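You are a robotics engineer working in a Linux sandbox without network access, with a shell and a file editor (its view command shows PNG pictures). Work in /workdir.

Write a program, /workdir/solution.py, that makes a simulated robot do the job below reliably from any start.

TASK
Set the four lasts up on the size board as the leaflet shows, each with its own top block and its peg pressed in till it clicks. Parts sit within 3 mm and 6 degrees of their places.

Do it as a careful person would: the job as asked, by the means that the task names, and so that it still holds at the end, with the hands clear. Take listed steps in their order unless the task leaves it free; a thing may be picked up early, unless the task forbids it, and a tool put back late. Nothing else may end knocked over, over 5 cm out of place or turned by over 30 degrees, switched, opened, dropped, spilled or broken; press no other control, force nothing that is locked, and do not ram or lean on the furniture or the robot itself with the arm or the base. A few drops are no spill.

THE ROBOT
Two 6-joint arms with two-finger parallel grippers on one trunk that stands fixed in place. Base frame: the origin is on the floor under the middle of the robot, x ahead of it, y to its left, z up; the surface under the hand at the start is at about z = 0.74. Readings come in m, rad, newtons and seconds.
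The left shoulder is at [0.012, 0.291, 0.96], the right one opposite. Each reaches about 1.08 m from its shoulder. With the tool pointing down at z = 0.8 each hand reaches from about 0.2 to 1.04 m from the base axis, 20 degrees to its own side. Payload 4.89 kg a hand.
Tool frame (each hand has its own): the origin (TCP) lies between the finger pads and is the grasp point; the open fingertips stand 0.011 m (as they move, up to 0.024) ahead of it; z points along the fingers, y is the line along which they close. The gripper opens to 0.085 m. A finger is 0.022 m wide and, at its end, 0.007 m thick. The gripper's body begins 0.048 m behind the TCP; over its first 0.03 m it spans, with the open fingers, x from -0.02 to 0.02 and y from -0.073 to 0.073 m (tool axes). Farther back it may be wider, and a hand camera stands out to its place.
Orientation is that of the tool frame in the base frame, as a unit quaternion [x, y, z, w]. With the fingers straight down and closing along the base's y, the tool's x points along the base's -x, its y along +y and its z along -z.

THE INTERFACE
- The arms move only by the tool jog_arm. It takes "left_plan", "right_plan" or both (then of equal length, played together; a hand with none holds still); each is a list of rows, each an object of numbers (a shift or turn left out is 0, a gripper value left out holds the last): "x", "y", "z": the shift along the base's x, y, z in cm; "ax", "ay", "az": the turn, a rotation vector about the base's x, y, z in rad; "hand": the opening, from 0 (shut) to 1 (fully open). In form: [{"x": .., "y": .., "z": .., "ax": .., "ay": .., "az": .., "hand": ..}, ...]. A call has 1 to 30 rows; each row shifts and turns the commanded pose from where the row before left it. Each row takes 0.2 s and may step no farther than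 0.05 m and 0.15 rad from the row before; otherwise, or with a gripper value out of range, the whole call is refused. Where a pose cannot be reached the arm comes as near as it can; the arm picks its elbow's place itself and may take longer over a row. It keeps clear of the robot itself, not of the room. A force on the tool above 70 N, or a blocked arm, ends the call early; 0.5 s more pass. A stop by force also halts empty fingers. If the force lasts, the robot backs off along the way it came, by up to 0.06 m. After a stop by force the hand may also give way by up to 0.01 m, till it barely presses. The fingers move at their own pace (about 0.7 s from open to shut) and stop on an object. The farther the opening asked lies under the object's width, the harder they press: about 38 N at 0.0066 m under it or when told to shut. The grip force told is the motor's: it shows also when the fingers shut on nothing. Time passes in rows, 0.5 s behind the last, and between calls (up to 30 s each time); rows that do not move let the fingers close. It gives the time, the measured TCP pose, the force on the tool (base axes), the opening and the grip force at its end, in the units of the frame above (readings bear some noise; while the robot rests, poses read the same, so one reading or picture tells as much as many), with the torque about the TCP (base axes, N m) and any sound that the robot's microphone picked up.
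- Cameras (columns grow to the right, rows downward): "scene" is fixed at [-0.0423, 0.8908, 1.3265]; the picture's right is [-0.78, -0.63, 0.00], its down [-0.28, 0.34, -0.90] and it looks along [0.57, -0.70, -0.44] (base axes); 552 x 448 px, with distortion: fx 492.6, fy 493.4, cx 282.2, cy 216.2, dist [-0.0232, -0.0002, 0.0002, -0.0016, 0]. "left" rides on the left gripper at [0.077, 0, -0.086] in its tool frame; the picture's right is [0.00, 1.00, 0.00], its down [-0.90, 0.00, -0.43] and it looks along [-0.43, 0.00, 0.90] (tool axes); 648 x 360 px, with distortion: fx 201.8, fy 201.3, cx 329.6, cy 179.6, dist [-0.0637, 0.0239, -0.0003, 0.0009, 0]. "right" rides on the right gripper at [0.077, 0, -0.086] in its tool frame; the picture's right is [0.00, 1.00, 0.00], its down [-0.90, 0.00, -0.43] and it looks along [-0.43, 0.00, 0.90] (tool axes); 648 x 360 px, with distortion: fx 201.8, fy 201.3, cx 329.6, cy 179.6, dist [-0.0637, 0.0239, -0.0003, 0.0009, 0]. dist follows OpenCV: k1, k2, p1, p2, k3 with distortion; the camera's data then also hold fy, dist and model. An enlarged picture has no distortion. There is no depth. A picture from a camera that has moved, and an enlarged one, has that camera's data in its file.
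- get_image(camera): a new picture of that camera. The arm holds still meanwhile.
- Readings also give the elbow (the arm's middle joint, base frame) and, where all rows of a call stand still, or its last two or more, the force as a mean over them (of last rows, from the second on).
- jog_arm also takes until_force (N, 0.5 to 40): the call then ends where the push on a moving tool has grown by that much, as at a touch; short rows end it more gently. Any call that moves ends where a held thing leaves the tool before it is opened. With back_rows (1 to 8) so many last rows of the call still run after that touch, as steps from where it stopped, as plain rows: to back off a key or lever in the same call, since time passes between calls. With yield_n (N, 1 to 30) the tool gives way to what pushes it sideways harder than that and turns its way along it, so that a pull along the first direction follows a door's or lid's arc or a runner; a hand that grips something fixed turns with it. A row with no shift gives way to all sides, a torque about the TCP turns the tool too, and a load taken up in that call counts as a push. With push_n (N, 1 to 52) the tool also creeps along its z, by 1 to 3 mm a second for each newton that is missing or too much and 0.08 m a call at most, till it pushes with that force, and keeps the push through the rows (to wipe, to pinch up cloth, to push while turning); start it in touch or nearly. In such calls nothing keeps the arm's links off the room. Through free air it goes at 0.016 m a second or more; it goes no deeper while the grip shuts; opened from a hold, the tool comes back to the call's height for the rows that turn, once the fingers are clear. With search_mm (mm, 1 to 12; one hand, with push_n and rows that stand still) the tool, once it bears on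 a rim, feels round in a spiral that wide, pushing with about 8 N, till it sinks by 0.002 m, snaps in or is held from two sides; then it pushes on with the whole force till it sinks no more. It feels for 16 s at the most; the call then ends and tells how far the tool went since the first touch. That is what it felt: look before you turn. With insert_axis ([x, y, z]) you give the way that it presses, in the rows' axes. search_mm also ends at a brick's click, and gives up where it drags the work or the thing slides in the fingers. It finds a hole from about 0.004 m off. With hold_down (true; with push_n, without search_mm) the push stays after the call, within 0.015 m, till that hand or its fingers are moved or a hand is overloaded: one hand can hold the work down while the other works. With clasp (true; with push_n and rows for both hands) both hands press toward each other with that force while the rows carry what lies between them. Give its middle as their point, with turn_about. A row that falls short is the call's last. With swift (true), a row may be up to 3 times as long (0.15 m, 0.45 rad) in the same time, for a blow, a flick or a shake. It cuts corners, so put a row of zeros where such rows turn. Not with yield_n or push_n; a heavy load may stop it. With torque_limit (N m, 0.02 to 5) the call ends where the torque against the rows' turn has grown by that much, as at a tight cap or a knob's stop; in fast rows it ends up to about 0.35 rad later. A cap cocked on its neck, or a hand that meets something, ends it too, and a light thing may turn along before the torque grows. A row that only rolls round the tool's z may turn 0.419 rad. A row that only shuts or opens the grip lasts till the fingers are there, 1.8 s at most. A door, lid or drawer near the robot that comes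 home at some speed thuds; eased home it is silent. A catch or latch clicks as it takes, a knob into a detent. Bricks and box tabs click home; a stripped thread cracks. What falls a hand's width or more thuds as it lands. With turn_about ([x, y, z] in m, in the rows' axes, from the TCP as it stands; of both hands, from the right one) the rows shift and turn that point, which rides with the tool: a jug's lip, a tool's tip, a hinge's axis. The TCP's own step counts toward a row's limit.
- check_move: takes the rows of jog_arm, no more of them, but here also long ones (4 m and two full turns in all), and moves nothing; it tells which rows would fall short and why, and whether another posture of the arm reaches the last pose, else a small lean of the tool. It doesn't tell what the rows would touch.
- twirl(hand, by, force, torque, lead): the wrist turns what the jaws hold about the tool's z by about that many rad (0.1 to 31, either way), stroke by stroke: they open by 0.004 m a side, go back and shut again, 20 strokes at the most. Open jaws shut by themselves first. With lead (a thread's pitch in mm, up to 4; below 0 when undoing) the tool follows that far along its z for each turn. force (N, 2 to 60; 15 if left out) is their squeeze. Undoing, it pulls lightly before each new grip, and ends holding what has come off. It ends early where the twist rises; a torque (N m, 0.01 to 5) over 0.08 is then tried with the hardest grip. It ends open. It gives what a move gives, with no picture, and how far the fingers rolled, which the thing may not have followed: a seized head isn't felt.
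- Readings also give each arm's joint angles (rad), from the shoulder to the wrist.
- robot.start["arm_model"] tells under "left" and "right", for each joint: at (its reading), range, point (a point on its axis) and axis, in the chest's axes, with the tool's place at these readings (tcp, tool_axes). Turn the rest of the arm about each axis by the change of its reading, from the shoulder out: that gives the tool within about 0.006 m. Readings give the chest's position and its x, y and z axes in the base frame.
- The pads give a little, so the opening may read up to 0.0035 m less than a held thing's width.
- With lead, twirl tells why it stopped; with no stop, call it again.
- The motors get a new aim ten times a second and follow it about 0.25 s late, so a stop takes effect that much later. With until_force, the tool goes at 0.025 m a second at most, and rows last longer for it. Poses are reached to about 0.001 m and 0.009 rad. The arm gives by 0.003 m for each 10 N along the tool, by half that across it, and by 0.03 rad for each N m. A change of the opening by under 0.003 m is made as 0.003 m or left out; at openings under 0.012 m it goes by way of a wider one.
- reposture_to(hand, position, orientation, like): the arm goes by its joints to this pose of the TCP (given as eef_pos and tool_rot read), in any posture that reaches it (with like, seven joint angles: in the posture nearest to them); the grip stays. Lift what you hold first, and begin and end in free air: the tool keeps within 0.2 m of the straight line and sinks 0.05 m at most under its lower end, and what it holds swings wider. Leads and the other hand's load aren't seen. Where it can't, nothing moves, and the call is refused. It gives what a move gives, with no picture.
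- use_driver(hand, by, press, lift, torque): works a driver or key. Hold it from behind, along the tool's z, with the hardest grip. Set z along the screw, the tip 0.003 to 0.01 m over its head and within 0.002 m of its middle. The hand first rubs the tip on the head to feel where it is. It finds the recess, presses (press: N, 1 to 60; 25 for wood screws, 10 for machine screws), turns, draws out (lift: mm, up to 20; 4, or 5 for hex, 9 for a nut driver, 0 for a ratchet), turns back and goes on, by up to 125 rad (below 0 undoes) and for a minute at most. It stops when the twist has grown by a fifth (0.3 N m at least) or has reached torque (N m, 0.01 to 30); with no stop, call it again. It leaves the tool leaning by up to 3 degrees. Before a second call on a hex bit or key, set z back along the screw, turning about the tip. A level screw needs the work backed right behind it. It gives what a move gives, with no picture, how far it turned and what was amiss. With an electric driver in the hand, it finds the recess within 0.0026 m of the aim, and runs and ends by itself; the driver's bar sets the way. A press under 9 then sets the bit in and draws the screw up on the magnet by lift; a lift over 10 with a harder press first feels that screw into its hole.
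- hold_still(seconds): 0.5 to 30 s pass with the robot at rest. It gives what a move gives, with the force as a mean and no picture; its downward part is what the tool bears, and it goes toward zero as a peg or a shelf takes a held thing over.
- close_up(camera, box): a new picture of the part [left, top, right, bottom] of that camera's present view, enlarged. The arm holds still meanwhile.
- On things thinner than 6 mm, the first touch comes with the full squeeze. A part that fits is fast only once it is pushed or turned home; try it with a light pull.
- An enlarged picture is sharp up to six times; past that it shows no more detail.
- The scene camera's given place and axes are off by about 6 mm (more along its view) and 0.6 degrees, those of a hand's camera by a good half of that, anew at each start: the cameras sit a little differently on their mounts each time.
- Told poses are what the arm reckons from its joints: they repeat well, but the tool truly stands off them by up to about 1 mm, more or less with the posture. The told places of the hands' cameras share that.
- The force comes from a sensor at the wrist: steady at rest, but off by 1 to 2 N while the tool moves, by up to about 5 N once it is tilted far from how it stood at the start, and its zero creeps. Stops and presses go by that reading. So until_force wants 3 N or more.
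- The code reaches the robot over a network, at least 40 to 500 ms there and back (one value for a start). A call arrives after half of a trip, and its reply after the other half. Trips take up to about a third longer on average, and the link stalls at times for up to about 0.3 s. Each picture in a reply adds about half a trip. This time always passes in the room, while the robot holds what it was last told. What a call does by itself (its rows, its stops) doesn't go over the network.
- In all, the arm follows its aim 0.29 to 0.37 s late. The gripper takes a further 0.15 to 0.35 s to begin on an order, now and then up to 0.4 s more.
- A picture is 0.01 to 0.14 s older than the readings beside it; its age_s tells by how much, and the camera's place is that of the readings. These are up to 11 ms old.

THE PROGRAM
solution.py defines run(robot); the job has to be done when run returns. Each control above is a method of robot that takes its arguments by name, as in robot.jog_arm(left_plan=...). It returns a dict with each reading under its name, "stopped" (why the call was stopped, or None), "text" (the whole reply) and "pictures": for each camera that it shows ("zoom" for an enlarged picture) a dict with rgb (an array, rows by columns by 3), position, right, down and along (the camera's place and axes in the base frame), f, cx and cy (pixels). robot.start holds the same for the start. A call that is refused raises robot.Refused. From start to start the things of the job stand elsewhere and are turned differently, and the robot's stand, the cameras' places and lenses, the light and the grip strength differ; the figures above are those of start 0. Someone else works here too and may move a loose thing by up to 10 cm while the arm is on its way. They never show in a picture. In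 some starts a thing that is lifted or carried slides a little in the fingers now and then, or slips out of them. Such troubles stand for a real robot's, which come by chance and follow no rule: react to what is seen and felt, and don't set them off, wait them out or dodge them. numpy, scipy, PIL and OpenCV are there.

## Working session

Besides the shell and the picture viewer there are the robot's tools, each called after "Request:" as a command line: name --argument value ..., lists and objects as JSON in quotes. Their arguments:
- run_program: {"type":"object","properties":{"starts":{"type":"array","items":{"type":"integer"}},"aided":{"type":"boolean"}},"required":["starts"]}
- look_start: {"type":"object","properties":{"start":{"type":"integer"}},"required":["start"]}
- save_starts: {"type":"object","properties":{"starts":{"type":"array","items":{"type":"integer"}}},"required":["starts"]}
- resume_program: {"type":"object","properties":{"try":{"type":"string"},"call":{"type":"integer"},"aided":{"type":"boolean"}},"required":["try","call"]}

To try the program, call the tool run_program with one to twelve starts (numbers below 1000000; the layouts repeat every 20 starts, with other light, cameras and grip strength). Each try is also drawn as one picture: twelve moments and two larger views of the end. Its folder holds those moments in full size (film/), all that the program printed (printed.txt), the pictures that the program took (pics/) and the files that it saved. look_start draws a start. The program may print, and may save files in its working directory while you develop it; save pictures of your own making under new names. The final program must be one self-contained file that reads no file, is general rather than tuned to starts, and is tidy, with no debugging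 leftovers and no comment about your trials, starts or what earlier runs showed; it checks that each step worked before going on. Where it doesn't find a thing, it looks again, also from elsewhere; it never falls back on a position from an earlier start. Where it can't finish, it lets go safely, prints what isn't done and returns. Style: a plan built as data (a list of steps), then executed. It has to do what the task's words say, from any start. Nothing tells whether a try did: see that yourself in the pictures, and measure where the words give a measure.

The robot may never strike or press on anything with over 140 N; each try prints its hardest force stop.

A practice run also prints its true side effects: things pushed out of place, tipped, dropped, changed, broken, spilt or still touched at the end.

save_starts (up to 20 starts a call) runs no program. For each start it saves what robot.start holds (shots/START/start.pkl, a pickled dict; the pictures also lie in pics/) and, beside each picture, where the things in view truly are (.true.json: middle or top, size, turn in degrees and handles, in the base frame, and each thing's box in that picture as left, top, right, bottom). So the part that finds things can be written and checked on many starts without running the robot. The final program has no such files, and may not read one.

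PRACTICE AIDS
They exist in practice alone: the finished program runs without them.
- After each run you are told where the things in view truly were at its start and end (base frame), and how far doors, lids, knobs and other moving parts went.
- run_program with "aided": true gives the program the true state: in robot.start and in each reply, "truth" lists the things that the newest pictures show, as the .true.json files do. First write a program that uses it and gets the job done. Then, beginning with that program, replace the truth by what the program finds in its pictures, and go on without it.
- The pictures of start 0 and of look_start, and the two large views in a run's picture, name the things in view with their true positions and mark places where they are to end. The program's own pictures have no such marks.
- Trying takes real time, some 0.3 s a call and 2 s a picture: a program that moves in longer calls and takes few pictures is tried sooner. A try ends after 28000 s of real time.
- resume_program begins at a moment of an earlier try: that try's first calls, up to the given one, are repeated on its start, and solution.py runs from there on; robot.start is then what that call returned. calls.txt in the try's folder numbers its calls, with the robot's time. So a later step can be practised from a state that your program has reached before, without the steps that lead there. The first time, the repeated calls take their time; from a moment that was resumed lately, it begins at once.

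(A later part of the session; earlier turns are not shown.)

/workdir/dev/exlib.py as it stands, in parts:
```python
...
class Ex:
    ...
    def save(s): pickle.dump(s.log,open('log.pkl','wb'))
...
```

Request:
run_program --starts '[210,211,212,213,214,215,216,217,218,219]'

```text
start 210: the program ran to its end; ended at 854 s after 408 calls; force stops 0; side effects: none; picture: runs/055_start210/film.png
truly, at the start (base frame, m): red-toed last middle [0.714, -0.201, 0.77], turned 33.0 degrees; red-striped top block middle [0.702, 0.359, 0.758], turned -82.0 degrees; yellow-toed last middle [0.949, 0.45, 0.773], turned -39.0 degrees; yellow-striped top block middle [0.999, -0.156, 0.759], turned 87.0 degrees; blue-toed last middle [0.871, -0.251, 0.775], turned -87.0 degrees; blue-striped top block middle [0.786, 0.43, 0.761], turned 128.0 degrees; white-toed last middle [0.501, 0.348, 0.778], turned 146.0 degrees; white-striped top block middle [0.662, -0.379, 0.762], turned -159.0 degrees; locking peg middle [0.619, 0.621, 0.746], turned -169.0 degrees; locking peg middle [0.664, -0.1, 0.746], turned -132.0 degrees; locking peg middle [0.739, -0.343, 0.778], turned -90.0 degrees; locking peg middle [0.795, 0.523, 0.78], turned -90.0 degrees
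truly, at the end (base frame, m): red-toed last middle [0.725, 0.222, 0.78], turned 0.0 degrees; red-striped top block middle [0.72, 0.223, 0.792], turned 1.0 degrees; yellow-toed last middle [0.731, 0.136, 0.783], turned 1.0 degrees; yellow-striped top block middle [0.725, 0.137, 0.796], turned 0.0 degrees; blue-toed last middle [0.738, 0.048, 0.785], turned 1.0 degrees; blue-striped top block middle [0.732, 0.049, 0.8], turned 1.0 degrees; white-toed last middle [0.744, -0.042, 0.788], turned 0.0 degrees; white-striped top block middle [0.737, -0.041, 0.803], turned 0.0 degrees; locking peg middle [0.706, 0.224, 0.795], turned -169.0 degrees; locking peg middle [0.711, 0.138, 0.799], turned -100.0 degrees; locking peg middle [0.716, 0.05, 0.802], turned 142.0 degrees; locking peg middle [0.72, -0.04, 0.806], turned 149.0 degrees
Setback: the yellow top block has shifted too far in the fingers

start 211: the program ran to its end; ended at 744 s after 376 calls; force stops 0; side effects: none; picture: runs/055_start211/film.png
truly, at the start (base frame, m): red-toed last middle [0.464, -0.225, 0.77], turned -146.0 degrees; red-striped top block middle [0.891, 0.429, 0.758], turned -9.0 degrees; yellow-toed last middle [0.607, 0.332, 0.773], turned 162.0 degrees; yellow-striped top block middle [0.606, -0.378, 0.759], turned 121.0 degrees; blue-toed last middle [0.876, -0.216, 0.775], turned -32.0 degrees; blue-striped top block middle [0.885, 0.513, 0.761], turned -39.0 degrees; white-toed last middle [0.684, 0.445, 0.778], turned -1.0 degrees; white-striped top block middle [0.862, -0.359, 0.762], turned 19.0 degrees; locking peg middle [0.74, 0.618, 0.746], turned 31.0 degrees; locking peg middle [0.582, -0.261, 0.746], turned -177.0 degrees; locking peg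 middle [0.689, -0.343, 0.778], turned -90.0 degrees; locking peg middle [0.745, 0.523, 0.78], turned -90.0 degrees; last leaflet middle [0.926, 0.106, 0.873], turned -91.0 degrees
truly, at the end (base frame, m): red-toed last middle [0.675, 0.221, 0.78], turned 0.0 degrees; red-striped top block middle [0.669, 0.223, 0.792], turned -1.0 degrees; yellow-toed last middle [0.681, 0.136, 0.783], turned 0.0 degrees; yellow-striped top block middle [0.675, 0.138, 0.796], turned -1.0 degrees; blue-toed last middle [0.688, 0.048, 0.785], turned 0.0 degrees; blue-striped top block middle [0.681, 0.049, 0.8], turned 0.0 degrees; white-toed last middle [0.695, -0.042, 0.788], turned 1.0 degrees; white-striped top block middle [0.689, -0.041, 0.803], turned 0.0 degrees; locking peg middle [0.656, 0.224, 0.795], turned 176.0 degrees; locking peg middle [0.661, 0.139, 0.798], turned -126.0 degrees; locking peg middle [0.665, 0.051, 0.802], turned -34.0 degrees; locking peg middle [0.671, -0.04, 0.806], turned 112.0 degrees
Setback: the left hand did not get where it was sent (stopped in row 13 (left hand): the held thing left the tool; the commanded pose is now the measured one)

start 212: the program ran to its end; ended at 757 s after 384 calls; force stops 0; side effects: none; picture: runs/055_start212/film.png
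truly, at the start (base frame, m): red-toed last middle [0.448, -0.351, 0.77], turned -84.0 degrees; red-striped top block middle [0.628, 0.398, 0.758], turned -96.0 degrees; yellow-toed last middle [0.588, 0.275, 0.773], turned 1.0 degrees; yellow-striped top block middle [0.642, -0.194, 0.759], turned -153.0 degrees; blue-toed last middle [0.488, -0.2, 0.775], turned 173.0 degrees; blue-striped top block middle [0.891, 0.299, 0.761], turned 1.0 degrees; white-toed last middle [0.383, 0.394, 0.778], turned 122.0 degrees; white-striped top block middle [0.825, -0.345, 0.762], turned -44.0 degrees; locking peg middle [0.61, 0.512, 0.746], turned -104.0 degrees; locking peg middle [0.75, -0.438, 0.746], turned -80.0 degrees; locking peg middle [0.589, -0.393, 0.778], turned -90.0 degrees; locking peg middle [0.645, 0.473, 0.78], turned -90.0 degrees; last leaflet middle [0.844, 0.038, 0.873], turned -92.0 degrees
truly, at the end (base frame, m): red-toed last middle [0.575, 0.172, 0.78], turned 0.0 degrees; red-striped top block middle [0.57, 0.173, 0.792], turned 0.0 degrees; yellow-toed last middle [0.581, 0.086, 0.783], turned 0.0 degrees; yellow-striped top block middle [0.575, 0.087, 0.796], turned -1.0 degrees; blue-toed last middle [0.587, -0.002, 0.785], turned 0.0 degrees; blue-striped top block middle [0.581, -0.001, 0.8], turned 1.0 degrees; white-toed last middle [0.594, -0.091, 0.788], turned 0.0 degrees; white-striped top block middle [0.588, -0.09, 0.803], turned 0.0 degrees; locking peg middle [0.556, 0.174, 0.795], turned 177.0 degrees; locking peg middle [0.56, 0.088, 0.799], turned -103.0 degrees; locking peg middle [0.565, 0.0, 0.802], turned -101.0 degrees; locking peg middle [0.571, -0.089, 0.806], turned 169.0 degrees

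start 213: the program ran to its end; ended at 961 s after 454 calls; force stops 0; side effects: none; picture: runs/055_start213/film.png
truly, at the start (base frame, m): red-toed last middle [0.47, -0.31, 0.77], turned 26.0 degrees; red-striped top block middle [0.828, 0.588, 0.758], turned -169.0 degrees; yellow-toed last middle [0.686, 0.328, 0.773], turned -2.0 degrees; yellow-striped top block middle [0.952, -0.239, 0.759], turned 62.0 degrees; blue-toed last middle [0.667, -0.162, 0.775], turned -16.0 degrees; blue-striped top block middle [0.826, 0.039, 0.761], turned -80.0 degrees; white-toed last middle [0.587, 0.445, 0.778], turned -8.0 degrees; white-striped top block middle [0.82, -0.196, 0.762], turned -115.0 degrees; locking peg middle [0.816, 0.511, 0.746], turned 110.0 degrees; locking peg middle [0.815, -0.281, 0.746], turned 158.0 degrees; locking peg middle [0.689, -0.343, 0.778], turned -90.0 degrees; locking peg middle [0.745, 0.523, 0.78], turned -90.0 degrees
truly, at the end (base frame, m): red-toed last middle [0.675, 0.221, 0.78], turned 0.0 degrees; red-striped top block middle [0.67, 0.222, 0.792], turned 0.0 degrees; yellow-toed last middle [0.681, 0.137, 0.783], turned 0.0 degrees; yellow-striped top block middle [0.675, 0.138, 0.796], turned 0.0 degrees; blue-toed last middle [0.688, 0.049, 0.785], turned 0.0 degrees; blue-striped top block middle [0.682, 0.05, 0.8], turned 0.0 degrees; white-toed last middle [0.694, -0.042, 0.788], turned -1.0 degrees; white-striped top block middle [0.688, -0.04, 0.803], turned -1.0 degrees; locking peg middle [0.656, 0.223, 0.795], turned -161.0 degrees; locking peg middle [0.66, 0.139, 0.798], turned 34.0 degrees; locking peg middle [0.666, 0.051, 0.802], turned 169.0 degrees; locking peg middle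 [0.67, -0.039, 0.806], turned 115.0 degrees
Setback: the right hand did not get where it was sent (stopped in row 4 (right hand): the held thing left the tool; the commanded pose is now the measured one)
Setback: the white top block is not where it was
Setback: the left hand did not get where it was sent (stopped in row 4 (left hand): the held thing left the tool; the commanded pose is now the measured one)
Setback: the right hand did not get where it was sent (stopped in row 22 (right hand): the held thing left the tool; the commanded pose is now the measured one)

start 214: the program ran to its end; ended at 744 s after 374 calls; force stops 0; side effects: none; picture: runs/055_start214/film.png
truly, at the start (base frame, m): red-toed last middle [0.531, -0.367, 0.77], turned 3.0 degrees; red-striped top block middle [0.711, 0.532, 0.758], turned 113.0 degrees; yellow-toed last middle [0.583, 0.227, 0.773], turned 17.0 degrees; yellow-striped top block middle [0.497, -0.503, 0.759], turned 141.0 degrees; blue-toed last middle [0.507, -0.265, 0.775], turned 171.0 degrees; blue-striped top block middle [0.824, 0.408, 0.761], turned -41.0 degrees; white-toed last middle [0.542, 0.35, 0.778], turned -5.0 degrees; white-striped top block middle [0.835, -0.269, 0.762], turned -30.0 degrees; locking peg middle [0.552, 0.442, 0.746], turned -2.0 degrees; locking peg middle [0.793, -0.49, 0.746], turned 27.0 degrees; locking peg middle [0.589, -0.443, 0.778], turned -90.0 degrees; locking peg middle [0.645, 0.423, 0.78], turned -90.0 degrees; last leaflet middle [0.851, 0.007, 0.873], turned -82.0 degrees
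truly, at the end (base frame, m): red-toed last middle [0.574, 0.122, 0.78], turned 0.0 degrees; red-striped top block middle [0.569, 0.123, 0.792], turned 1.0 degrees; yellow-toed last middle [0.581, 0.036, 0.783], turned 0.0 degrees; yellow-striped top block middle [0.575, 0.037, 0.796], turned 0.0 degrees; blue-toed last middle [0.587, -0.052, 0.785], turned 0.0 degrees; blue-striped top block middle [0.581, -0.05, 0.8], turned 0.0 degrees; white-toed last middle [0.594, -0.141, 0.788], turned 0.0 degrees; white-striped top block middle [0.588, -0.139, 0.803], turned 0.0 degrees; locking peg middle [0.556, 0.124, 0.795], turned -162.0 degrees; locking peg middle [0.561, 0.038, 0.798], turned -77.0 degrees; locking peg middle [0.565, -0.05, 0.802], turned 76.0 degrees; locking peg middle [0.57, -0.139, 0.806], turned 123.0 degrees

start 215: the program ran to its end; ended at 977 s after 402 calls; force stops 0; side effects: none; picture: runs/055_start215/film.png
truly, at the start (base frame, m): red-toed last middle [0.559, -0.325, 0.77], turned -10.0 degrees; red-striped top block middle [0.666, 0.27, 0.758], turned 137.0 degrees; yellow-toed last middle [0.748, 0.566, 0.773], turned 15.0 degrees; yellow-striped top block middle [0.749, -0.33, 0.759], turned 12.0 degrees; blue-toed last middle [0.736, -0.2, 0.775], turned 7.0 degrees; blue-striped top block middle [0.768, 0.293, 0.761], turned -177.0 degrees; white-toed last middle [0.512, 0.308, 0.778], turned -153.0 degrees; white-striped top block middle [0.807, -0.485, 0.762], turned -154.0 degrees; locking peg middle [0.849, 0.301, 0.746], turned -25.0 degrees; locking peg middle [0.602, -0.48, 0.746], turned -143.0 degrees; locking peg middle [0.689, -0.393, 0.778], turned -90.0 degrees; locking peg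 middle [0.745, 0.473, 0.78], turned -90.0 degrees
truly, at the end (base frame, m): red-toed last middle [0.675, 0.172, 0.78], turned 0.0 degrees; red-striped top block middle [0.67, 0.174, 0.792], turned 0.0 degrees; yellow-toed last middle [0.682, 0.086, 0.783], turned 0.0 degrees; yellow-striped top block middle [0.676, 0.087, 0.796], turned -1.0 degrees; blue-toed last middle [0.688, -0.001, 0.785], turned 1.0 degrees; blue-striped top block middle [0.681, 0.0, 0.8], turned 1.0 degrees; white-toed last middle [0.694, -0.092, 0.788], turned 0.0 degrees; white-striped top block middle [0.687, -0.091, 0.803], turned 0.0 degrees; locking peg middle [0.656, 0.174, 0.795], turned -160.0 degrees; locking peg middle [0.661, 0.088, 0.798], turned -128.0 degrees; locking peg middle [0.666, 0.0, 0.802], turned 41.0 degrees; locking peg middle [0.67, -0.09, 0.806], turned 99.0 degrees
Setback: the left hand did not get where it was sent (stopped in row 1 (left hand): the held thing left the tool; the commanded pose is now the measured one)
Setback: the right hand did not get where it was sent (stopped in row 4 (right hand): the held thing left the tool; the commanded pose is now the measured one)

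start 216: the program ran to its end; ended at 750 s after 364 calls; force stops 0; side effects: none; picture: runs/055_start216/film.png
truly, at the start (base frame, m): red-toed last middle [0.59, -0.535, 0.77], turned -144.0 degrees; red-striped top block middle [0.89, 0.342, 0.758], turned 128.0 degrees; yellow-toed last middle [0.585, 0.234, 0.773], turned 2.0 degrees; yellow-striped top block middle [0.909, -0.393, 0.759], turned -57.0 degrees; blue-toed last middle [0.407, -0.238, 0.775], turned -164.0 degrees; blue-striped top block middle [0.795, 0.434, 0.761], turned 8.0 degrees; white-toed last middle [0.646, 0.339, 0.778], turned -7.0 degrees; white-striped top block middle [0.846, -0.306, 0.762], turned 4.0 degrees; locking peg middle [0.76, 0.199, 0.746], turned -94.0 degrees; locking peg middle [0.653, -0.385, 0.746], turned -78.0 degrees; locking peg middle [0.639, -0.443, 0.778], turned -90.0 degrees; locking peg middle [0.695, 0.423, 0.78], turned -90.0 degrees; last leaflet middle [0.922, -0.003, 0.873], turned -92.0 degrees
truly, at the end (base frame, m): red-toed last middle [0.625, 0.122, 0.78], turned 0.0 degrees; red-striped top block middle [0.62, 0.123, 0.792], turned 0.0 degrees; yellow-toed last middle [0.631, 0.036, 0.783], turned 0.0 degrees; yellow-striped top block middle [0.625, 0.038, 0.796], turned 0.0 degrees; blue-toed last middle [0.638, -0.052, 0.785], turned 0.0 degrees; blue-striped top block middle [0.632, -0.051, 0.8], turned 0.0 degrees; white-toed last middle [0.645, -0.141, 0.788], turned 0.0 degrees; white-striped top block middle [0.638, -0.14, 0.803], turned 0.0 degrees; locking peg middle [0.606, 0.124, 0.795], turned 175.0 degrees; locking peg middle [0.611, 0.038, 0.798], turned 161.0 degrees; locking peg middle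 [0.616, -0.05, 0.802], turned 173.0 degrees; locking peg middle [0.621, -0.139, 0.806], turned 146.0 degrees
Setback: the blue last is not where it was

start 217: the program ran to its end; ended at 677 s after 349 calls; force stops 0; side effects: none; picture: runs/055_start217/film.png
truly, at the start (base frame, m): red-toed last middle [0.504, -0.352, 0.77], turned 2.0 degrees; red-striped top block middle [0.595, 0.27, 0.758], turned 162.0 degrees; yellow-toed last middle [0.452, 0.298, 0.773], turned -110.0 degrees; yellow-striped top block middle [0.663, -0.346, 0.759], turned -161.0 degrees; blue-toed last middle [0.534, -0.252, 0.775], turned -178.0 degrees; blue-striped top block middle [0.844, 0.268, 0.761], turned -93.0 degrees; white-toed last middle [0.816, 0.4, 0.778], turned 1.0 degrees; white-striped top block middle [0.772, -0.338, 0.762], turned 108.0 degrees; locking peg middle [0.699, 0.269, 0.746], turned -104.0 degrees; locking peg middle [0.708, -0.453, 0.746], turned -33.0 degrees; locking peg middle [0.589, -0.443, 0.778], turned -90.0 degrees; locking peg middle [0.645, 0.423, 0.78], turned -90.0 degrees; last leaflet middle [0.853, -0.01, 0.873], turned -96.0 degrees
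truly, at the end (base frame, m): red-toed last middle [0.574, 0.122, 0.78], turned 0.0 degrees; red-striped top block middle [0.569, 0.123, 0.792], turned 1.0 degrees; yellow-toed last middle [0.581, 0.036, 0.783], turned 0.0 degrees; yellow-striped top block middle [0.575, 0.037, 0.796], turned 0.0 degrees; blue-toed last middle [0.588, -0.051, 0.785], turned 0.0 degrees; blue-striped top block middle [0.582, -0.05, 0.8], turned 0.0 degrees; white-toed last middle [0.595, -0.142, 0.788], turned 0.0 degrees; white-striped top block middle [0.589, -0.14, 0.803], turned 0.0 degrees; locking peg middle [0.555, 0.124, 0.795], turned 175.0 degrees; locking peg middle [0.561, 0.038, 0.798], turned -101.0 degrees; locking peg middle [0.565, -0.049, 0.802], turned 167.0 degrees; locking peg middle [0.571, -0.14, 0.806], turned 87.0 degrees

start 218: the program ran to its end; ended at 846 s after 385 calls; force stops 0; side effects: none; picture: runs/055_start218/film.png
truly, at the start (base frame, m): red-toed last middle [0.486, -0.201, 0.77], turned -3.0 degrees; red-striped top block middle [0.728, 0.203, 0.758], turned 109.0 degrees; yellow-toed last middle [0.523, 0.29, 0.773], turned 175.0 degrees; yellow-striped top block middle [0.7, -0.256, 0.759], turned 126.0 degrees; blue-toed last middle [0.578, -0.491, 0.775], turned -156.0 degrees; blue-striped top block middle [0.692, 0.292, 0.761], turned -109.0 degrees; white-toed last middle [0.468, 0.465, 0.778], turned 120.0 degrees; white-striped top block middle [0.837, -0.282, 0.762], turned -54.0 degrees; locking peg middle [0.818, 0.425, 0.746], turned -134.0 degrees; locking peg middle [0.46, -0.354, 0.746], turned -152.0 degrees; locking peg middle [0.589, -0.393, 0.778], turned -90.0 degrees; locking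 peg middle [0.645, 0.473, 0.78], turned -90.0 degrees; last leaflet middle [0.875, 0.057, 0.873], turned -89.0 degrees
truly, at the end (base frame, m): red-toed last middle [0.575, 0.172, 0.78], turned 0.0 degrees; red-striped top block middle [0.569, 0.173, 0.792], turned 0.0 degrees; yellow-toed last middle [0.582, 0.087, 0.783], turned 0.0 degrees; yellow-striped top block middle [0.576, 0.088, 0.796], turned 0.0 degrees; blue-toed last middle [0.587, -0.001, 0.785], turned 0.0 degrees; blue-striped top block middle [0.581, 0.001, 0.8], turned 0.0 degrees; white-toed last middle [0.595, -0.091, 0.788], turned 0.0 degrees; white-striped top block middle [0.588, -0.089, 0.803], turned 0.0 degrees; locking peg middle [0.556, 0.174, 0.795], turned 175.0 degrees; locking peg middle [0.561, 0.089, 0.798], turned -117.0 degrees; locking peg middle [0.565, 0.001, 0.802], turned -43.0 degrees; locking peg middle [0.571, -0.089, 0.806], turned 99.0 degrees

start 219: the program ran to its end; ended at 1086 s after 471 calls; force stops 0; side effects: none; picture: runs/055_start219/film.png
truly, at the start (base frame, m): red-toed last middle [0.82, -0.554, 0.77], turned -41.0 degrees; red-striped top block middle [0.735, 0.302, 0.758], turned 125.0 degrees; yellow-toed last middle [0.702, 0.194, 0.773], turned 8.0 degrees; yellow-striped top block middle [0.742, -0.4, 0.759], turned 115.0 degrees; blue-toed last middle [0.677, -0.288, 0.775], turned -18.0 degrees; blue-striped top block middle [0.516, 0.243, 0.761], turned 175.0 degrees; white-toed last middle [0.649, 0.465, 0.778], turned -19.0 degrees; white-striped top block middle [0.9, -0.329, 0.762], turned -57.0 degrees; locking peg middle [0.827, 0.241, 0.746], turned 3.0 degrees; locking peg middle [0.509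, -0.377, 0.746], turned -40.0 degrees; locking peg middle [0.639, -0.493, 0.778], turned -90.0 degrees; locking peg middle [0.695, 0.373, 0.78], turned -90.0 degrees; last leaflet middle [0.926, -0.06, 0.873], turned -90.0 degrees
truly, at the end (base frame, m): red-toed last middle [0.624, 0.072, 0.78], turned 0.0 degrees; red-striped top block middle [0.619, 0.073, 0.792], turned -1.0 degrees; yellow-toed last middle [0.632, -0.014, 0.783], turned 0.0 degrees; yellow-striped top block middle [0.627, -0.012, 0.796], turned 0.0 degrees; blue-toed last middle [0.638, -0.101, 0.785], turned 0.0 degrees; blue-striped top block middle [0.632, -0.1, 0.8], turned 0.0 degrees; white-toed last middle [0.644, -0.192, 0.788], turned 0.0 degrees; white-striped top block middle [0.637, -0.19, 0.803], turned 1.0 degrees; locking peg middle [0.606, 0.074, 0.795], turned 163.0 degrees; locking peg middle [0.611, -0.012, 0.798], turned 161.0 degrees; locking peg middle [0.616, -0.099, 0.802], turned -37.0 degrees; locking peg middle [0.621, -0.19, 0.806], turned -178.0 degrees
Setback: the white last is not where it was
Setback: the right hand did not get where it was sent (stopped in row 7 (right hand): the held thing left the tool; the commanded pose is now the measured one)
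Setback: the left hand did not get where it was sent (stopped in row 17 (left hand): the held thing left the tool; the commanded pose is now the measured one)
Setback: the right hand did not get where it was sent (stopped in row 4 (right hand): the held thing left the tool; the commanded pose is now the measured one)
```

```bash
cd /workdir && ls runs/055_start210 runs/055_start210/film | head -40; grep -l "Not done" runs/055_start21*/printed.txt; ls runs/055_start210/pics | tail -6
```

```text
runs/055_start210:
calls.txt
film
film.png
pics
printed.txt
solution.py

runs/055_start210/film:
00_0s.png
01_31s.png
02_77s.png
03_105s.png
04_149s.png
05_193s.png
06_270s.png
07_339s.png
08_428s.png
09_537s.png
10_737s.png
11_854s.png
451_zoom.json
451_zoom.png
453_zoom.json
453_zoom.png
455_zoom.json
455_zoom.png
```

```bash
cd /workdir && python3 - <<'E'
import glob,numpy as np
from PIL import Image, ImageDraw
W,H=400,222
sheet=Image.new('RGB',(4*W,5*H))
for i,s in enumerate(range(210,220)):
    fs=sorted(glob.glob(f'runs/055_start{s}/pics/*_zoom.png'),key=lambda f:int(f.split('/')[-1].split('_')[0]))
    for j,f in enumerate((fs[-3],fs[-2])):
        im=Image.open(f).convert('RGB').resize((W,H)); a=np.asarray(im).astype(float); a=np.clip(a*100/np.median(a.max(2)),0,255)
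        im=Image.fromarray(np.uint8(a)); ImageDraw.Draw(im).text((4,4),str(s),fill='white')
        sheet.paste(im,((2*(i%2)+j)*W,(i//2)*H))
sheet.save('pics/ends.png')
E
cmp solution.py runs/055_start210/solution.py && echo same
```

```text
same
```

View /workdir/pics/ends.png

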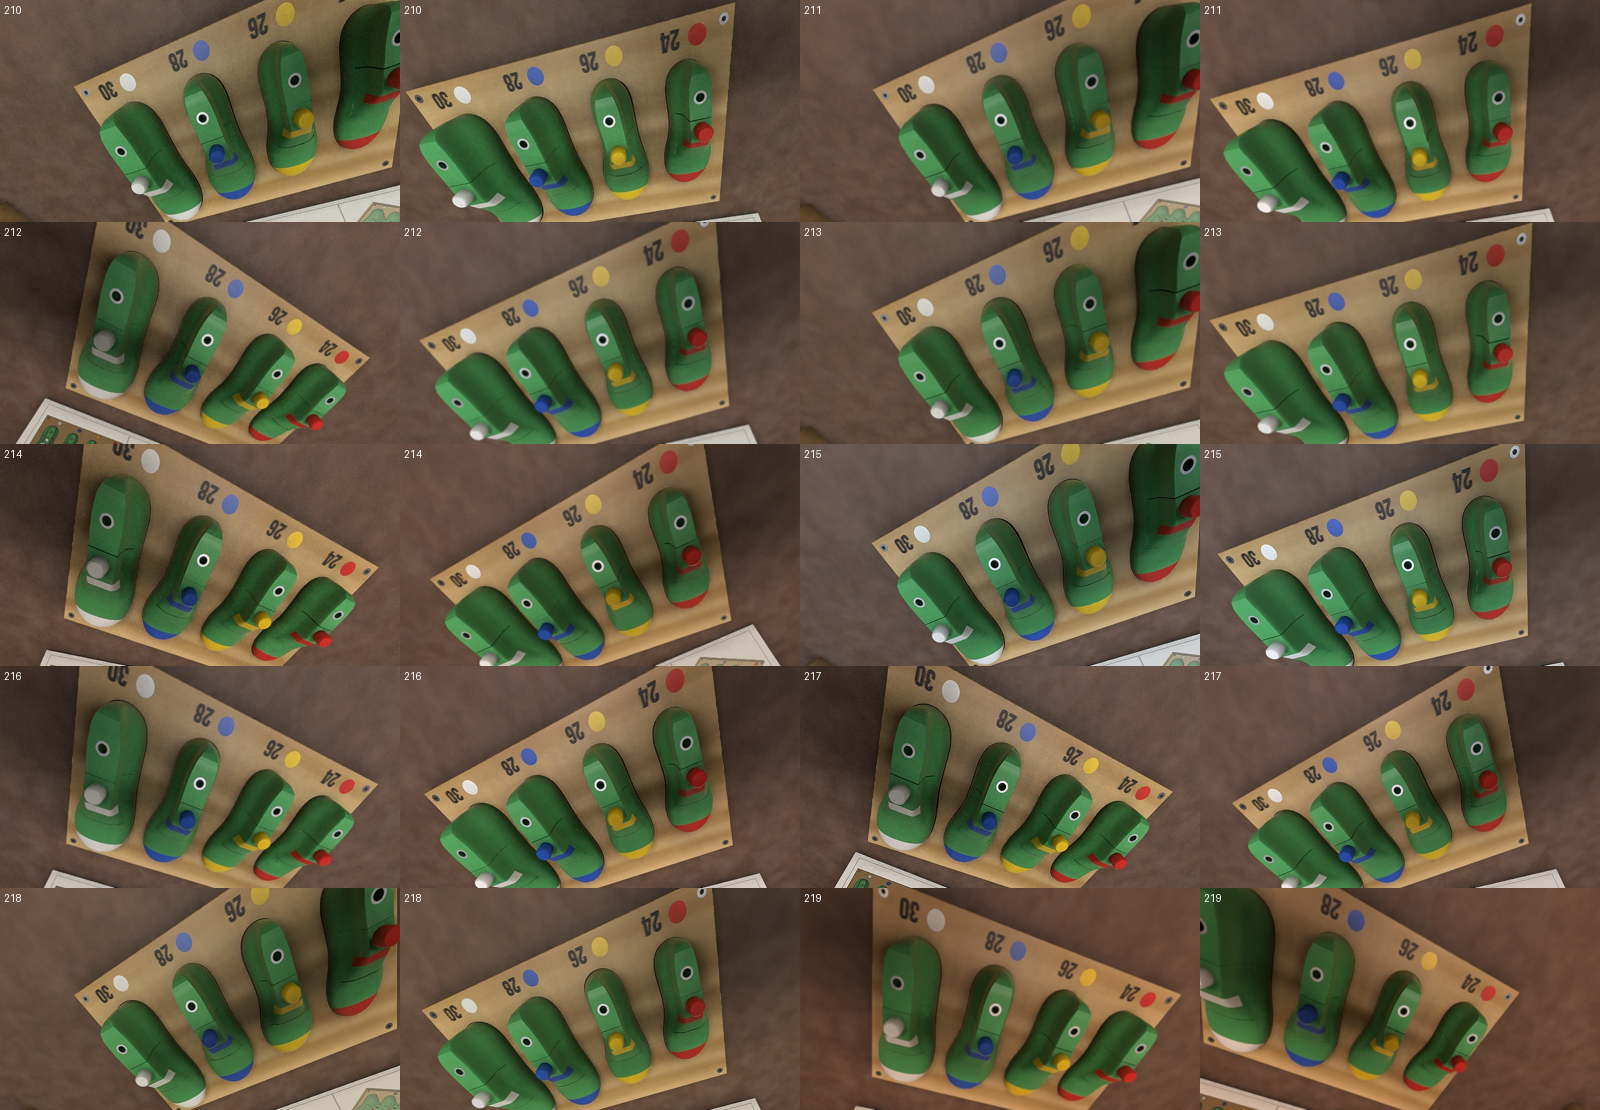

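Request:
run_program --starts '[220,221,222,223,224,225,226,227,228,229]'

```text
start 220: the program ran to its end; ended at 896 s after 369 calls; force stops 0; side effects: none; picture: runs/056_start220/film.png
truly, at the start (base frame, m): red-toed last middle [0.497, -0.225, 0.77], turned -43.0 degrees; red-striped top block middle [0.782, 0.526, 0.758], turned 90.0 degrees; yellow-toed last middle [0.701, 0.301, 0.773], turned -17.0 degrees; yellow-striped top block middle [0.744, -0.307, 0.759], turned 172.0 degrees; blue-toed last middle [0.859, -0.414, 0.775], turned 65.0 degrees; blue-striped top block middle [0.669, 0.579, 0.761], turned -155.0 degrees; white-toed last middle [0.481, 0.445, 0.778], turned -14.0 degrees; white-striped top block middle [0.703, -0.201, 0.762], turned 105.0 degrees; locking peg middle [0.754, 0.441, 0.746], turned -85.0 degrees; locking peg middle [0.543, -0.376, 0.746], turned 119.0 degrees; locking peg middle [0.639, -0.393, 0.778], turned -90.0 degrees; locking peg middle [0.695, 0.473, 0.78], turned -90.0 degrees; last leaflet middle [0.925, 0.026, 0.873], turned -92.0 degrees
truly, at the end (base frame, m): red-toed last middle [0.625, 0.172, 0.78], turned -1.0 degrees; red-striped top block middle [0.619, 0.173, 0.792], turned -1.0 degrees; yellow-toed last middle [0.631, 0.086, 0.783], turned 1.0 degrees; yellow-striped top block middle [0.626, 0.087, 0.796], turned 2.0 degrees; blue-toed last middle [0.637, -0.002, 0.785], turned 0.0 degrees; blue-striped top block middle [0.631, 0.0, 0.8], turned 0.0 degrees; white-toed last middle [0.644, -0.091, 0.788], turned 0.0 degrees; white-striped top block middle [0.637, -0.09, 0.803], turned 0.0 degrees; locking peg middle [0.606, 0.174, 0.795], turned -161.0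 degrees; locking peg middle [0.611, 0.088, 0.798], turned -110.0 degrees; locking peg middle [0.615, 0.0, 0.802], turned 11.0 degrees; locking peg middle [0.62, -0.089, 0.806], turned 147.0 degrees
Setback: the yellow last is not where it was

start 221: the program ran to its end; ended at 980 s after 460 calls; force stops 0; side effects: none; picture: runs/056_start221/film.png
truly, at the start (base frame, m): red-toed last middle [0.354, -0.42, 0.77], turned -116.0 degrees; red-striped top block middle [0.435, 0.447, 0.758], turned 10.0 degrees; yellow-toed last middle [0.617, 0.174, 0.773], turned 16.0 degrees; yellow-striped top block middle [0.825, -0.467, 0.759], turned 116.0 degrees; blue-toed last middle [0.523, -0.296, 0.775], turned -5.0 degrees; blue-striped top block middle [0.745, 0.418, 0.761], turned 58.0 degrees; white-toed last middle [0.404, 0.238, 0.778], turned -148.0 degrees; white-striped top block middle [0.724, -0.403, 0.762], turned -156.0 degrees; locking peg middle [0.843, 0.326, 0.746], turned -96.0 degrees; locking peg middle [0.622, -0.398, 0.746], turned -48.0 degrees; locking peg middle [0.589, -0.493, 0.778], turned -90.0 degrees; locking peg middle [0.645, 0.373, 0.78], turned -90.0 degrees; last leaflet middle [0.837, -0.07, 0.873], turned -87.0 degrees
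truly, at the end (base frame, m): red-toed last middle [0.576, 0.072, 0.78], turned 0.0 degrees; red-striped top block middle [0.57, 0.073, 0.792], turned 0.0 degrees; yellow-toed last middle [0.581, -0.014, 0.783], turned 0.0 degrees; yellow-striped top block middle [0.575, -0.012, 0.796], turned 0.0 degrees; blue-toed last middle [0.588, -0.102, 0.785], turned 0.0 degrees; blue-striped top block middle [0.581, -0.101, 0.8], turned 0.0 degrees; white-toed last middle [0.595, -0.192, 0.788], turned 0.0 degrees; white-striped top block middle [0.588, -0.19, 0.803], turned 0.0 degrees; locking peg middle [0.557, 0.074, 0.795], turned 28.0 degrees; locking peg middle [0.56, -0.012, 0.798], turned -178.0 degrees; locking peg middle [0.565, -0.1, 0.802], turned 169.0 degrees; locking peg middle [0.571, -0.19, 0.806], turned 124.0 degrees
Setback: the right hand did not get where it was sent (stopped in row 2 (right hand): the held thing left the tool; the commanded pose is now the measured one)
Setback: the left hand did not get where it was sent (stopped in row 6 (left hand): the held thing left the tool; the commanded pose is now the measured one)
Setback: the left hand did not get where it was sent (stopped in row 4 (left hand): the held thing left the tool; the commanded pose is now the measured one)

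start 222: the program ran to its end; ended at 764 s after 386 calls; force stops 0; side effects: none; picture: runs/056_start222/film.png
truly, at the start (base frame, m): red-toed last middle [0.674, -0.278, 0.77], turned -6.0 degrees; red-striped top block middle [0.88, 0.382, 0.758], turned 3.0 degrees; yellow-toed last middle [0.475, 0.281, 0.773], turned 8.0 degrees; yellow-striped top block middle [0.694, -0.18, 0.759], turned 17.0 degrees; blue-toed last middle [0.481, -0.183, 0.775], turned 11.0 degrees; blue-striped top block middle [0.846, 0.291, 0.761], turned 95.0 degrees; white-toed last middle [0.564, 0.39, 0.778], turned 8.0 degrees; white-striped top block middle [0.729, -0.389, 0.762], turned 160.0 degrees; locking peg middle [0.71, 0.5, 0.746], turned 9.0 degrees; locking peg middle [0.559, -0.451, 0.746], turned 48.0 degrees; locking peg middle [0.589, -0.393, 0.778], turned -90.0 degrees; locking peg middle [0.645, 0.473, 0.78], turned -90.0 degrees; last leaflet middle [0.855, -0.002, 0.873], turned -89.0 degrees
truly, at the end (base frame, m): red-toed last middle [0.574, 0.172, 0.78], turned 0.0 degrees; red-striped top block middle [0.569, 0.172, 0.792], turned 0.0 degrees; yellow-toed last middle [0.581, 0.087, 0.783], turned 0.0 degrees; yellow-striped top block middle [0.575, 0.088, 0.796], turned 0.0 degrees; blue-toed last middle [0.587, -0.002, 0.785], turned -1.0 degrees; blue-striped top block middle [0.582, 0.0, 0.8], turned -1.0 degrees; white-toed last middle [0.595, -0.091, 0.788], turned 0.0 degrees; white-striped top block middle [0.588, -0.09, 0.803], turned 0.0 degrees; locking peg middle [0.555, 0.174, 0.795], turned 176.0 degrees; locking peg middle [0.561, 0.089, 0.799], turned -102.0 degrees; locking peg middle [0.565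, 0.001, 0.802], turned 145.0 degrees; locking peg middle [0.571, -0.089, 0.806], turned 121.0 degrees

start 223: the program ran to its end; ended at 703 s after 366 calls; force stops 0; side effects: none; picture: runs/056_start223/film.png
truly, at the start (base frame, m): red-toed last middle [0.802, -0.274, 0.77], turned 136.0 degrees; red-striped top block middle [0.787, 0.414, 0.758], turned 44.0 degrees; yellow-toed last middle [0.506, 0.339, 0.773], turned 2.0 degrees; yellow-striped top block middle [0.646, -0.431, 0.759], turned -150.0 degrees; blue-toed last middle [0.492, -0.224, 0.775], turned -167.0 degrees; blue-striped top block middle [0.611, 0.618, 0.761], turned 85.0 degrees; white-toed last middle [0.605, 0.431, 0.778], turned -2.0 degrees; white-striped top block middle [0.666, -0.24, 0.762], turned -5.0 degrees; locking peg middle [0.504, 0.521, 0.746], turned 163.0 degrees; locking peg middle [0.524, -0.378, 0.746], turned 162.0 degrees; locking peg middle [0.589, -0.343, 0.778], turned -90.0 degrees; locking peg middle [0.645, 0.523, 0.78], turned -90.0 degrees; last leaflet middle [0.872, 0.073, 0.873], turned -90.0 degrees
truly, at the end (base frame, m): red-toed last middle [0.576, 0.222, 0.78], turned -1.0 degrees; red-striped top block middle [0.571, 0.224, 0.792], turned -1.0 degrees; yellow-toed last middle [0.581, 0.137, 0.783], turned 0.0 degrees; yellow-striped top block middle [0.575, 0.138, 0.796], turned 0.0 degrees; blue-toed last middle [0.587, 0.048, 0.785], turned 0.0 degrees; blue-striped top block middle [0.581, 0.049, 0.8], turned 0.0 degrees; white-toed last middle [0.594, -0.042, 0.788], turned 0.0 degrees; white-striped top block middle [0.588, -0.04, 0.803], turned 0.0 degrees; locking peg middle [0.557, 0.224, 0.795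], turned -162.0 degrees; locking peg middle [0.561, 0.139, 0.798], turned -80.0 degrees; locking peg middle [0.565, 0.05, 0.802], turned 11.0 degrees; locking peg middle [0.571, -0.04, 0.806], turned 129.0 degrees
Setback: the white last is not where it was

start 224: the program ran to its end; ended at 762 s after 375 calls; force stops 0; side effects: none; picture: runs/056_start224/film.png
truly, at the start (base frame, m): red-toed last middle [0.506, -0.231, 0.77], turned -12.0 degrees; red-striped top block middle [0.707, 0.633, 0.758], turned 80.0 degrees; yellow-toed last middle [0.485, 0.326, 0.773], turned 177.0 degrees; yellow-striped top block middle [0.727, -0.374, 0.759], turned -46.0 degrees; blue-toed last middle [0.606, -0.126, 0.775], turned -179.0 degrees; blue-striped top block middle [0.708, 0.346, 0.761], turned -127.0 degrees; white-toed last middle [0.69, 0.449, 0.778], turned 2.0 degrees; white-striped top block middle [0.546, -0.449, 0.762], turned 21.0 degrees; locking peg middle [0.54, 0.466, 0.746], turned 70.0 degrees; locking peg middle [0.763, -0.189, 0.746], turned 75.0 degrees; locking peg middle [0.589, -0.343, 0.778], turned -90.0 degrees; locking peg middle [0.645, 0.523, 0.78], turned -90.0 degrees; last leaflet middle [0.876, 0.1, 0.873], turned -90.0 degrees
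truly, at the end (base frame, m): red-toed last middle [0.575, 0.222, 0.78], turned 0.0 degrees; red-striped top block middle [0.569, 0.223, 0.792], turned 0.0 degrees; yellow-toed last middle [0.581, 0.136, 0.783], turned 0.0 degrees; yellow-striped top block middle [0.575, 0.138, 0.796], turned 0.0 degrees; blue-toed last middle [0.587, 0.048, 0.785], turned 0.0 degrees; blue-striped top block middle [0.581, 0.049, 0.8], turned 0.0 degrees; white-toed last middle [0.594, -0.042, 0.788], turned 0.0 degrees; white-striped top block middle [0.587, -0.041, 0.803], turned -1.0 degrees; locking peg middle [0.556, 0.224, 0.795], turned -170.0 degrees; locking peg middle [0.56, 0.138, 0.799], turned -100.0 degrees; locking peg middle [0.565, 0.05, 0.802], turned 173.0 degrees; locking peg middle [0.57, -0.04, 0.806], turned -166.0 degrees
Setback: the white last is not where it was

start 225: the program ran to its end; ended at 709 s after 370 calls; force stops 0; side effects: none; picture: runs/056_start225/film.png
truly, at the start (base frame, m): red-toed last middle [0.43, -0.346, 0.77], turned -91.0 degrees; red-striped top block middle [0.616, 0.572, 0.758], turned -84.0 degrees; yellow-toed last middle [0.531, 0.327, 0.773], turned 0.0 degrees; yellow-striped top block middle [0.727, -0.395, 0.759], turned -76.0 degrees; blue-toed last middle [0.556, -0.203, 0.775], turned -6.0 degrees; blue-striped top block middle [0.744, 0.349, 0.761], turned 44.0 degrees; white-toed last middle [0.468, 0.487, 0.778], turned 119.0 degrees; white-striped top block middle [0.556, -0.483, 0.762], turned -48.0 degrees; locking peg middle [0.656, 0.317, 0.746], turned -145.0 degrees; locking peg middle [0.695, -0.145, 0.746], turned -168.0 degrees; locking peg middle [0.589, -0.393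, 0.778], turned -90.0 degrees; locking peg middle [0.645, 0.473, 0.78], turned -90.0 degrees; last leaflet middle [0.869, 0.053, 0.873], turned -93.0 degrees
truly, at the end (base frame, m): red-toed last middle [0.574, 0.172, 0.78], turned 0.0 degrees; red-striped top block middle [0.569, 0.174, 0.792], turned 0.0 degrees; yellow-toed last middle [0.581, 0.088, 0.783], turned 0.0 degrees; yellow-striped top block middle [0.575, 0.088, 0.796], turned -1.0 degrees; blue-toed last middle [0.588, -0.001, 0.785], turned 0.0 degrees; blue-striped top block middle [0.582, 0.001, 0.8], turned 0.0 degrees; white-toed last middle [0.594, -0.091, 0.788], turned 0.0 degrees; white-striped top block middle [0.587, -0.089, 0.803], turned 0.0 degrees; locking peg middle [0.556, 0.174, 0.795], turned 177.0 degrees; locking peg middle [0.56, 0.09, 0.799], turned -104.0 degrees; locking peg middle [0.566, 0.001, 0.802], turned -177.0 degrees; locking peg middle [0.57, -0.089, 0.806], turned 147.0 degrees

start 226: the program ran to its end; ended at 871 s after 376 calls; force stops 0; side effects: none; picture: runs/056_start226/film.png
truly, at the start (base frame, m): red-toed last middle [0.515, -0.441, 0.77], turned 84.0 degrees; red-striped top block middle [0.824, 0.227, 0.758], turned -102.0 degrees; yellow-toed last middle [0.591, 0.227, 0.773], turned 5.0 degrees; yellow-striped top block middle [0.749, -0.401, 0.759], turned -111.0 degrees; blue-toed last middle [0.582, -0.263, 0.775], turned -172.0 degrees; blue-striped top block middle [0.876, 0.328, 0.761], turned -40.0 degrees; white-toed last middle [0.584, 0.389, 0.778], turned 130.0 degrees; white-striped top block middle [0.73, -0.301, 0.762], turned 100.0 degrees; locking peg middle [0.766, 0.118, 0.746],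 turned 7.0 degrees; locking peg middle [0.619, -0.373, 0.746], turned -102.0 degrees; locking peg middle [0.639, -0.443, 0.778], turned -90.0 degrees; locking peg middle [0.695, 0.423, 0.78], turned -90.0 degrees; last leaflet middle [0.904, -0.06, 0.873], turned -87.0 degrees
truly, at the end (base frame, m): red-toed last middle [0.625, 0.122, 0.78], turned -1.0 degrees; red-striped top block middle [0.62, 0.124, 0.792], turned -1.0 degrees; yellow-toed last middle [0.632, 0.037, 0.783], turned 0.0 degrees; yellow-striped top block middle [0.626, 0.038, 0.796], turned 0.0 degrees; blue-toed last middle [0.638, -0.052, 0.785], turned 0.0 degrees; blue-striped top block middle [0.631, -0.051, 0.8], turned 0.0 degrees; white-toed last middle [0.645, -0.142, 0.788], turned 0.0 degrees; white-striped top block middle [0.638, -0.141, 0.803], turned 0.0 degrees; locking peg middle [0.606, 0.125, 0.795], turned 109.0 degrees; locking peg middle [0.612, 0.039, 0.798], turned -100.0 degrees; locking peg middle [0.616, -0.05, 0.802], turned 31.0 degrees; locking peg middle [0.621, -0.14, 0.806], turned 146.0 degrees

start 227: the program ran to its end; ended at 859 s after 373 calls; force stops 0; side effects: none; picture: runs/056_start227/film.png
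truly, at the start (base frame, m): red-toed last middle [0.647, -0.305, 0.77], turned 4.0 degrees; red-striped top block middle [0.889, 0.298, 0.758], turned -85.0 degrees; yellow-toed last middle [0.479, 0.232, 0.773], turned 5.0 degrees; yellow-striped top block middle [0.719, -0.385, 0.759], turned -11.0 degrees; blue-toed last middle [0.465, -0.258, 0.775], turned -4.0 degrees; blue-striped top block middle [0.802, 0.438, 0.761], turned -106.0 degrees; white-toed last middle [0.592, 0.337, 0.778], turned -8.0 degrees; white-striped top block middle [0.807, -0.303, 0.762], turned -161.0 degrees; locking peg middle [0.806, 0.278, 0.746], turned 64.0 degrees; locking peg middle [0.545, -0.392, 0.746], turned -58.0 degrees; locking peg middle [0.589, -0.443, 0.778], turned -90.0 degrees; locking peg middle [0.645, 0.423, 0.78], turned -90.0 degrees; last leaflet middle [0.844, -0.008, 0.873], turned -90.0 degrees
truly, at the end (base frame, m): red-toed last middle [0.575, 0.122, 0.78], turned 0.0 degrees; red-striped top block middle [0.569, 0.123, 0.792], turned 0.0 degrees; yellow-toed last middle [0.581, 0.037, 0.783], turned 0.0 degrees; yellow-striped top block middle [0.575, 0.038, 0.796], turned 1.0 degrees; blue-toed last middle [0.587, -0.052, 0.785], turned 0.0 degrees; blue-striped top block middle [0.582, -0.05, 0.8], turned 0.0 degrees; white-toed last middle [0.594, -0.141, 0.788], turned 0.0 degrees; white-striped top block middle [0.587, -0.14, 0.803], turned 0.0 degrees; locking peg middle [0.556, 0.124, 0.795], turned 35.0 degrees; locking peg middle [0.56, 0.039, 0.798], turned -102.0 degrees; locking peg middle [0.565, -0.05, 0.802], turned 51.0 degrees; locking peg middle [0.57, -0.139, 0.806], turned 100.0 degrees
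Setback: the left hand did not get where it was sent (stopped in row 8 (left hand): the held thing left the tool; the commanded pose is now the measured one)

start 228: the program ran to its end; ended at 703 s after 350 calls; force stops 0; side effects: none; picture: runs/056_start228/film.png
truly, at the start (base frame, m): red-toed last middle [0.685, -0.355, 0.77], turned 159.0 degrees; red-striped top block middle [0.829, 0.032, 0.758], turned -43.0 degrees; yellow-toed last middle [0.698, 0.251, 0.773], turned -6.0 degrees; yellow-striped top block middle [0.936, -0.435, 0.759], turned -158.0 degrees; blue-toed last middle [0.683, -0.246, 0.775], turned 0.0 degrees; blue-striped top block middle [0.837, 0.197, 0.761], turned -96.0 degrees; white-toed last middle [0.905, 0.361, 0.778], turned -102.0 degrees; white-striped top block middle [0.919, -0.297, 0.762], turned 141.0 degrees; locking peg middle [0.565, 0.398, 0.746], turned 13.0 degrees; locking peg middle [0.855, -0.417, 0.746], turned -9.0 degrees; locking peg middle [0.689, -0.443, 0.778], turned -90.0 degrees; locking peg middle [0.745, 0.423, 0.78], turned -90.0 degrees; last leaflet middle [0.976, -0.01, 0.873], turned -90.0 degrees
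truly, at the end (base frame, m): red-toed last middle [0.675, 0.122, 0.78], turned 0.0 degrees; red-striped top block middle [0.67, 0.123, 0.792], turned 0.0 degrees; yellow-toed last middle [0.681, 0.036, 0.783], turned 0.0 degrees; yellow-striped top block middle [0.676, 0.038, 0.796], turned -1.0 degrees; blue-toed last middle [0.688, -0.051, 0.785], turned 0.0 degrees; blue-striped top block middle [0.681, -0.05, 0.8], turned 0.0 degrees; white-toed last middle [0.695, -0.142, 0.788], turned 0.0 degrees; white-striped top block middle [0.688, -0.14, 0.803], turned 1.0 degrees; locking peg middle [0.656, 0.123, 0.795], turned -161.0 degrees; locking peg middle [0.66, 0.039, 0.799], turned -120.0 degrees; locking peg middle [0.666, -0.049, 0.802], turned 23.0 degrees; locking peg middle [0.671, -0.14, 0.806], turned 162.0 degrees

start 229: the program ran to its end; ended at 765 s after 360 calls; force stops 0; side effects: none; picture: runs/056_start229/film.png
truly, at the start (base frame, m): red-toed last middle [0.717, -0.308, 0.77], turned 0.0 degrees; red-striped top block middle [0.659, 0.567, 0.758], turned -58.0 degrees; yellow-toed last middle [0.744, 0.295, 0.773], turned 168.0 degrees; yellow-striped top block middle [0.713, -0.462, 0.759], turned -146.0 degrees; blue-toed last middle [0.686, -0.212, 0.775], turned 6.0 degrees; blue-striped top block middle [0.917, 0.492, 0.761], turned 39.0 degrees; white-toed last middle [0.671, 0.425, 0.778], turned -18.0 degrees; white-striped top block middle [0.954, -0.194, 0.762], turned -72.0 degrees; locking peg middle [0.833, 0.467, 0.746], turned -72.0 degrees; locking peg middle [0.599, -0.312, 0.746], turned -121.0 degrees; locking peg middle [0.739, -0.393, 0.778], turned -90.0 degrees; locking peg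 middle [0.795, 0.473, 0.78], turned -90.0 degrees
truly, at the end (base frame, m): red-toed last middle [0.724, 0.171, 0.78], turned 0.0 degrees; red-striped top block middle [0.719, 0.172, 0.792], turned 0.0 degrees; yellow-toed last middle [0.731, 0.086, 0.783], turned 0.0 degrees; yellow-striped top block middle [0.725, 0.087, 0.796], turned 0.0 degrees; blue-toed last middle [0.738, -0.002, 0.785], turned 1.0 degrees; blue-striped top block middle [0.732, -0.001, 0.8], turned 0.0 degrees; white-toed last middle [0.745, -0.091, 0.788], turned 0.0 degrees; white-striped top block middle [0.739, -0.089, 0.803], turned 1.0 degrees; locking peg middle [0.706, 0.173, 0.795], turned -163.0 degrees; locking peg middle [0.71, 0.089, 0.798], turned -120.0 degrees; locking peg middle [0.715, 0.0, 0.802], turned 169.0 degrees; locking peg middle [0.721, -0.088, 0.806], turned -169.0 degrees
```

```bash
cd /workdir && python3 - <<'E'
import glob,numpy as np
from PIL import Image, ImageDraw
W,H=400,222
sheet=Image.new('RGB',(4*W,3*H))
for i,s in enumerate(range(220,230)):
    fs=sorted(glob.glob(f'runs/056_start{s}/pics/*_zoom.png'),key=lambda f:int(f.split('/')[-1].split('_')[0]))
    im=Image.open(fs[-2]).convert('RGB').resize((W,H)); a=np.asarray(im).astype(float); a=np.clip(a*100/np.median(a.max(2)),0,255)
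    im=Image.fromarray(np.uint8(a)); ImageDraw.Draw(im).text((4,4),str(s),fill='white')
    sheet.paste(im,((i%4)*W,(i//4)*H))
sheet.save('pics/ends.png')
E
cmp solution.py runs/056_start229/solution.py && echo same file
P="runs/055_start21?/printed.txt runs/056_start22?/printed.txt"
for k in "left the tool" "not where it was" "shifted too far" "Not done" "out of its place"; do echo "$k: $(cat $P | grep -c "$k") in $(grep -l "$k" $P | wc -l) tries"; done
grep -nE "open\(|pickle|truth|import " solution.py | cut -c1-100; awk 'length>120' solution.py | wc -l
```

```text
same file
left the tool: 13 in 6 tries
not where it was: 6 in 6 tries
shifted too far: 1 in 1 tries
Not done: 0 in 0 tries
out of its place: 0 in 0 tries
7:import functools
8:import itertools
9:import math
10:import operator
11:from collections import Counter, namedtuple
13:import cv2
14:import numpy as np
15:from scipy.ndimage import maximum_filter1d
16:from scipy.spatial import ConvexHull
17:from scipy.spatial.transform import Rotation
0
```

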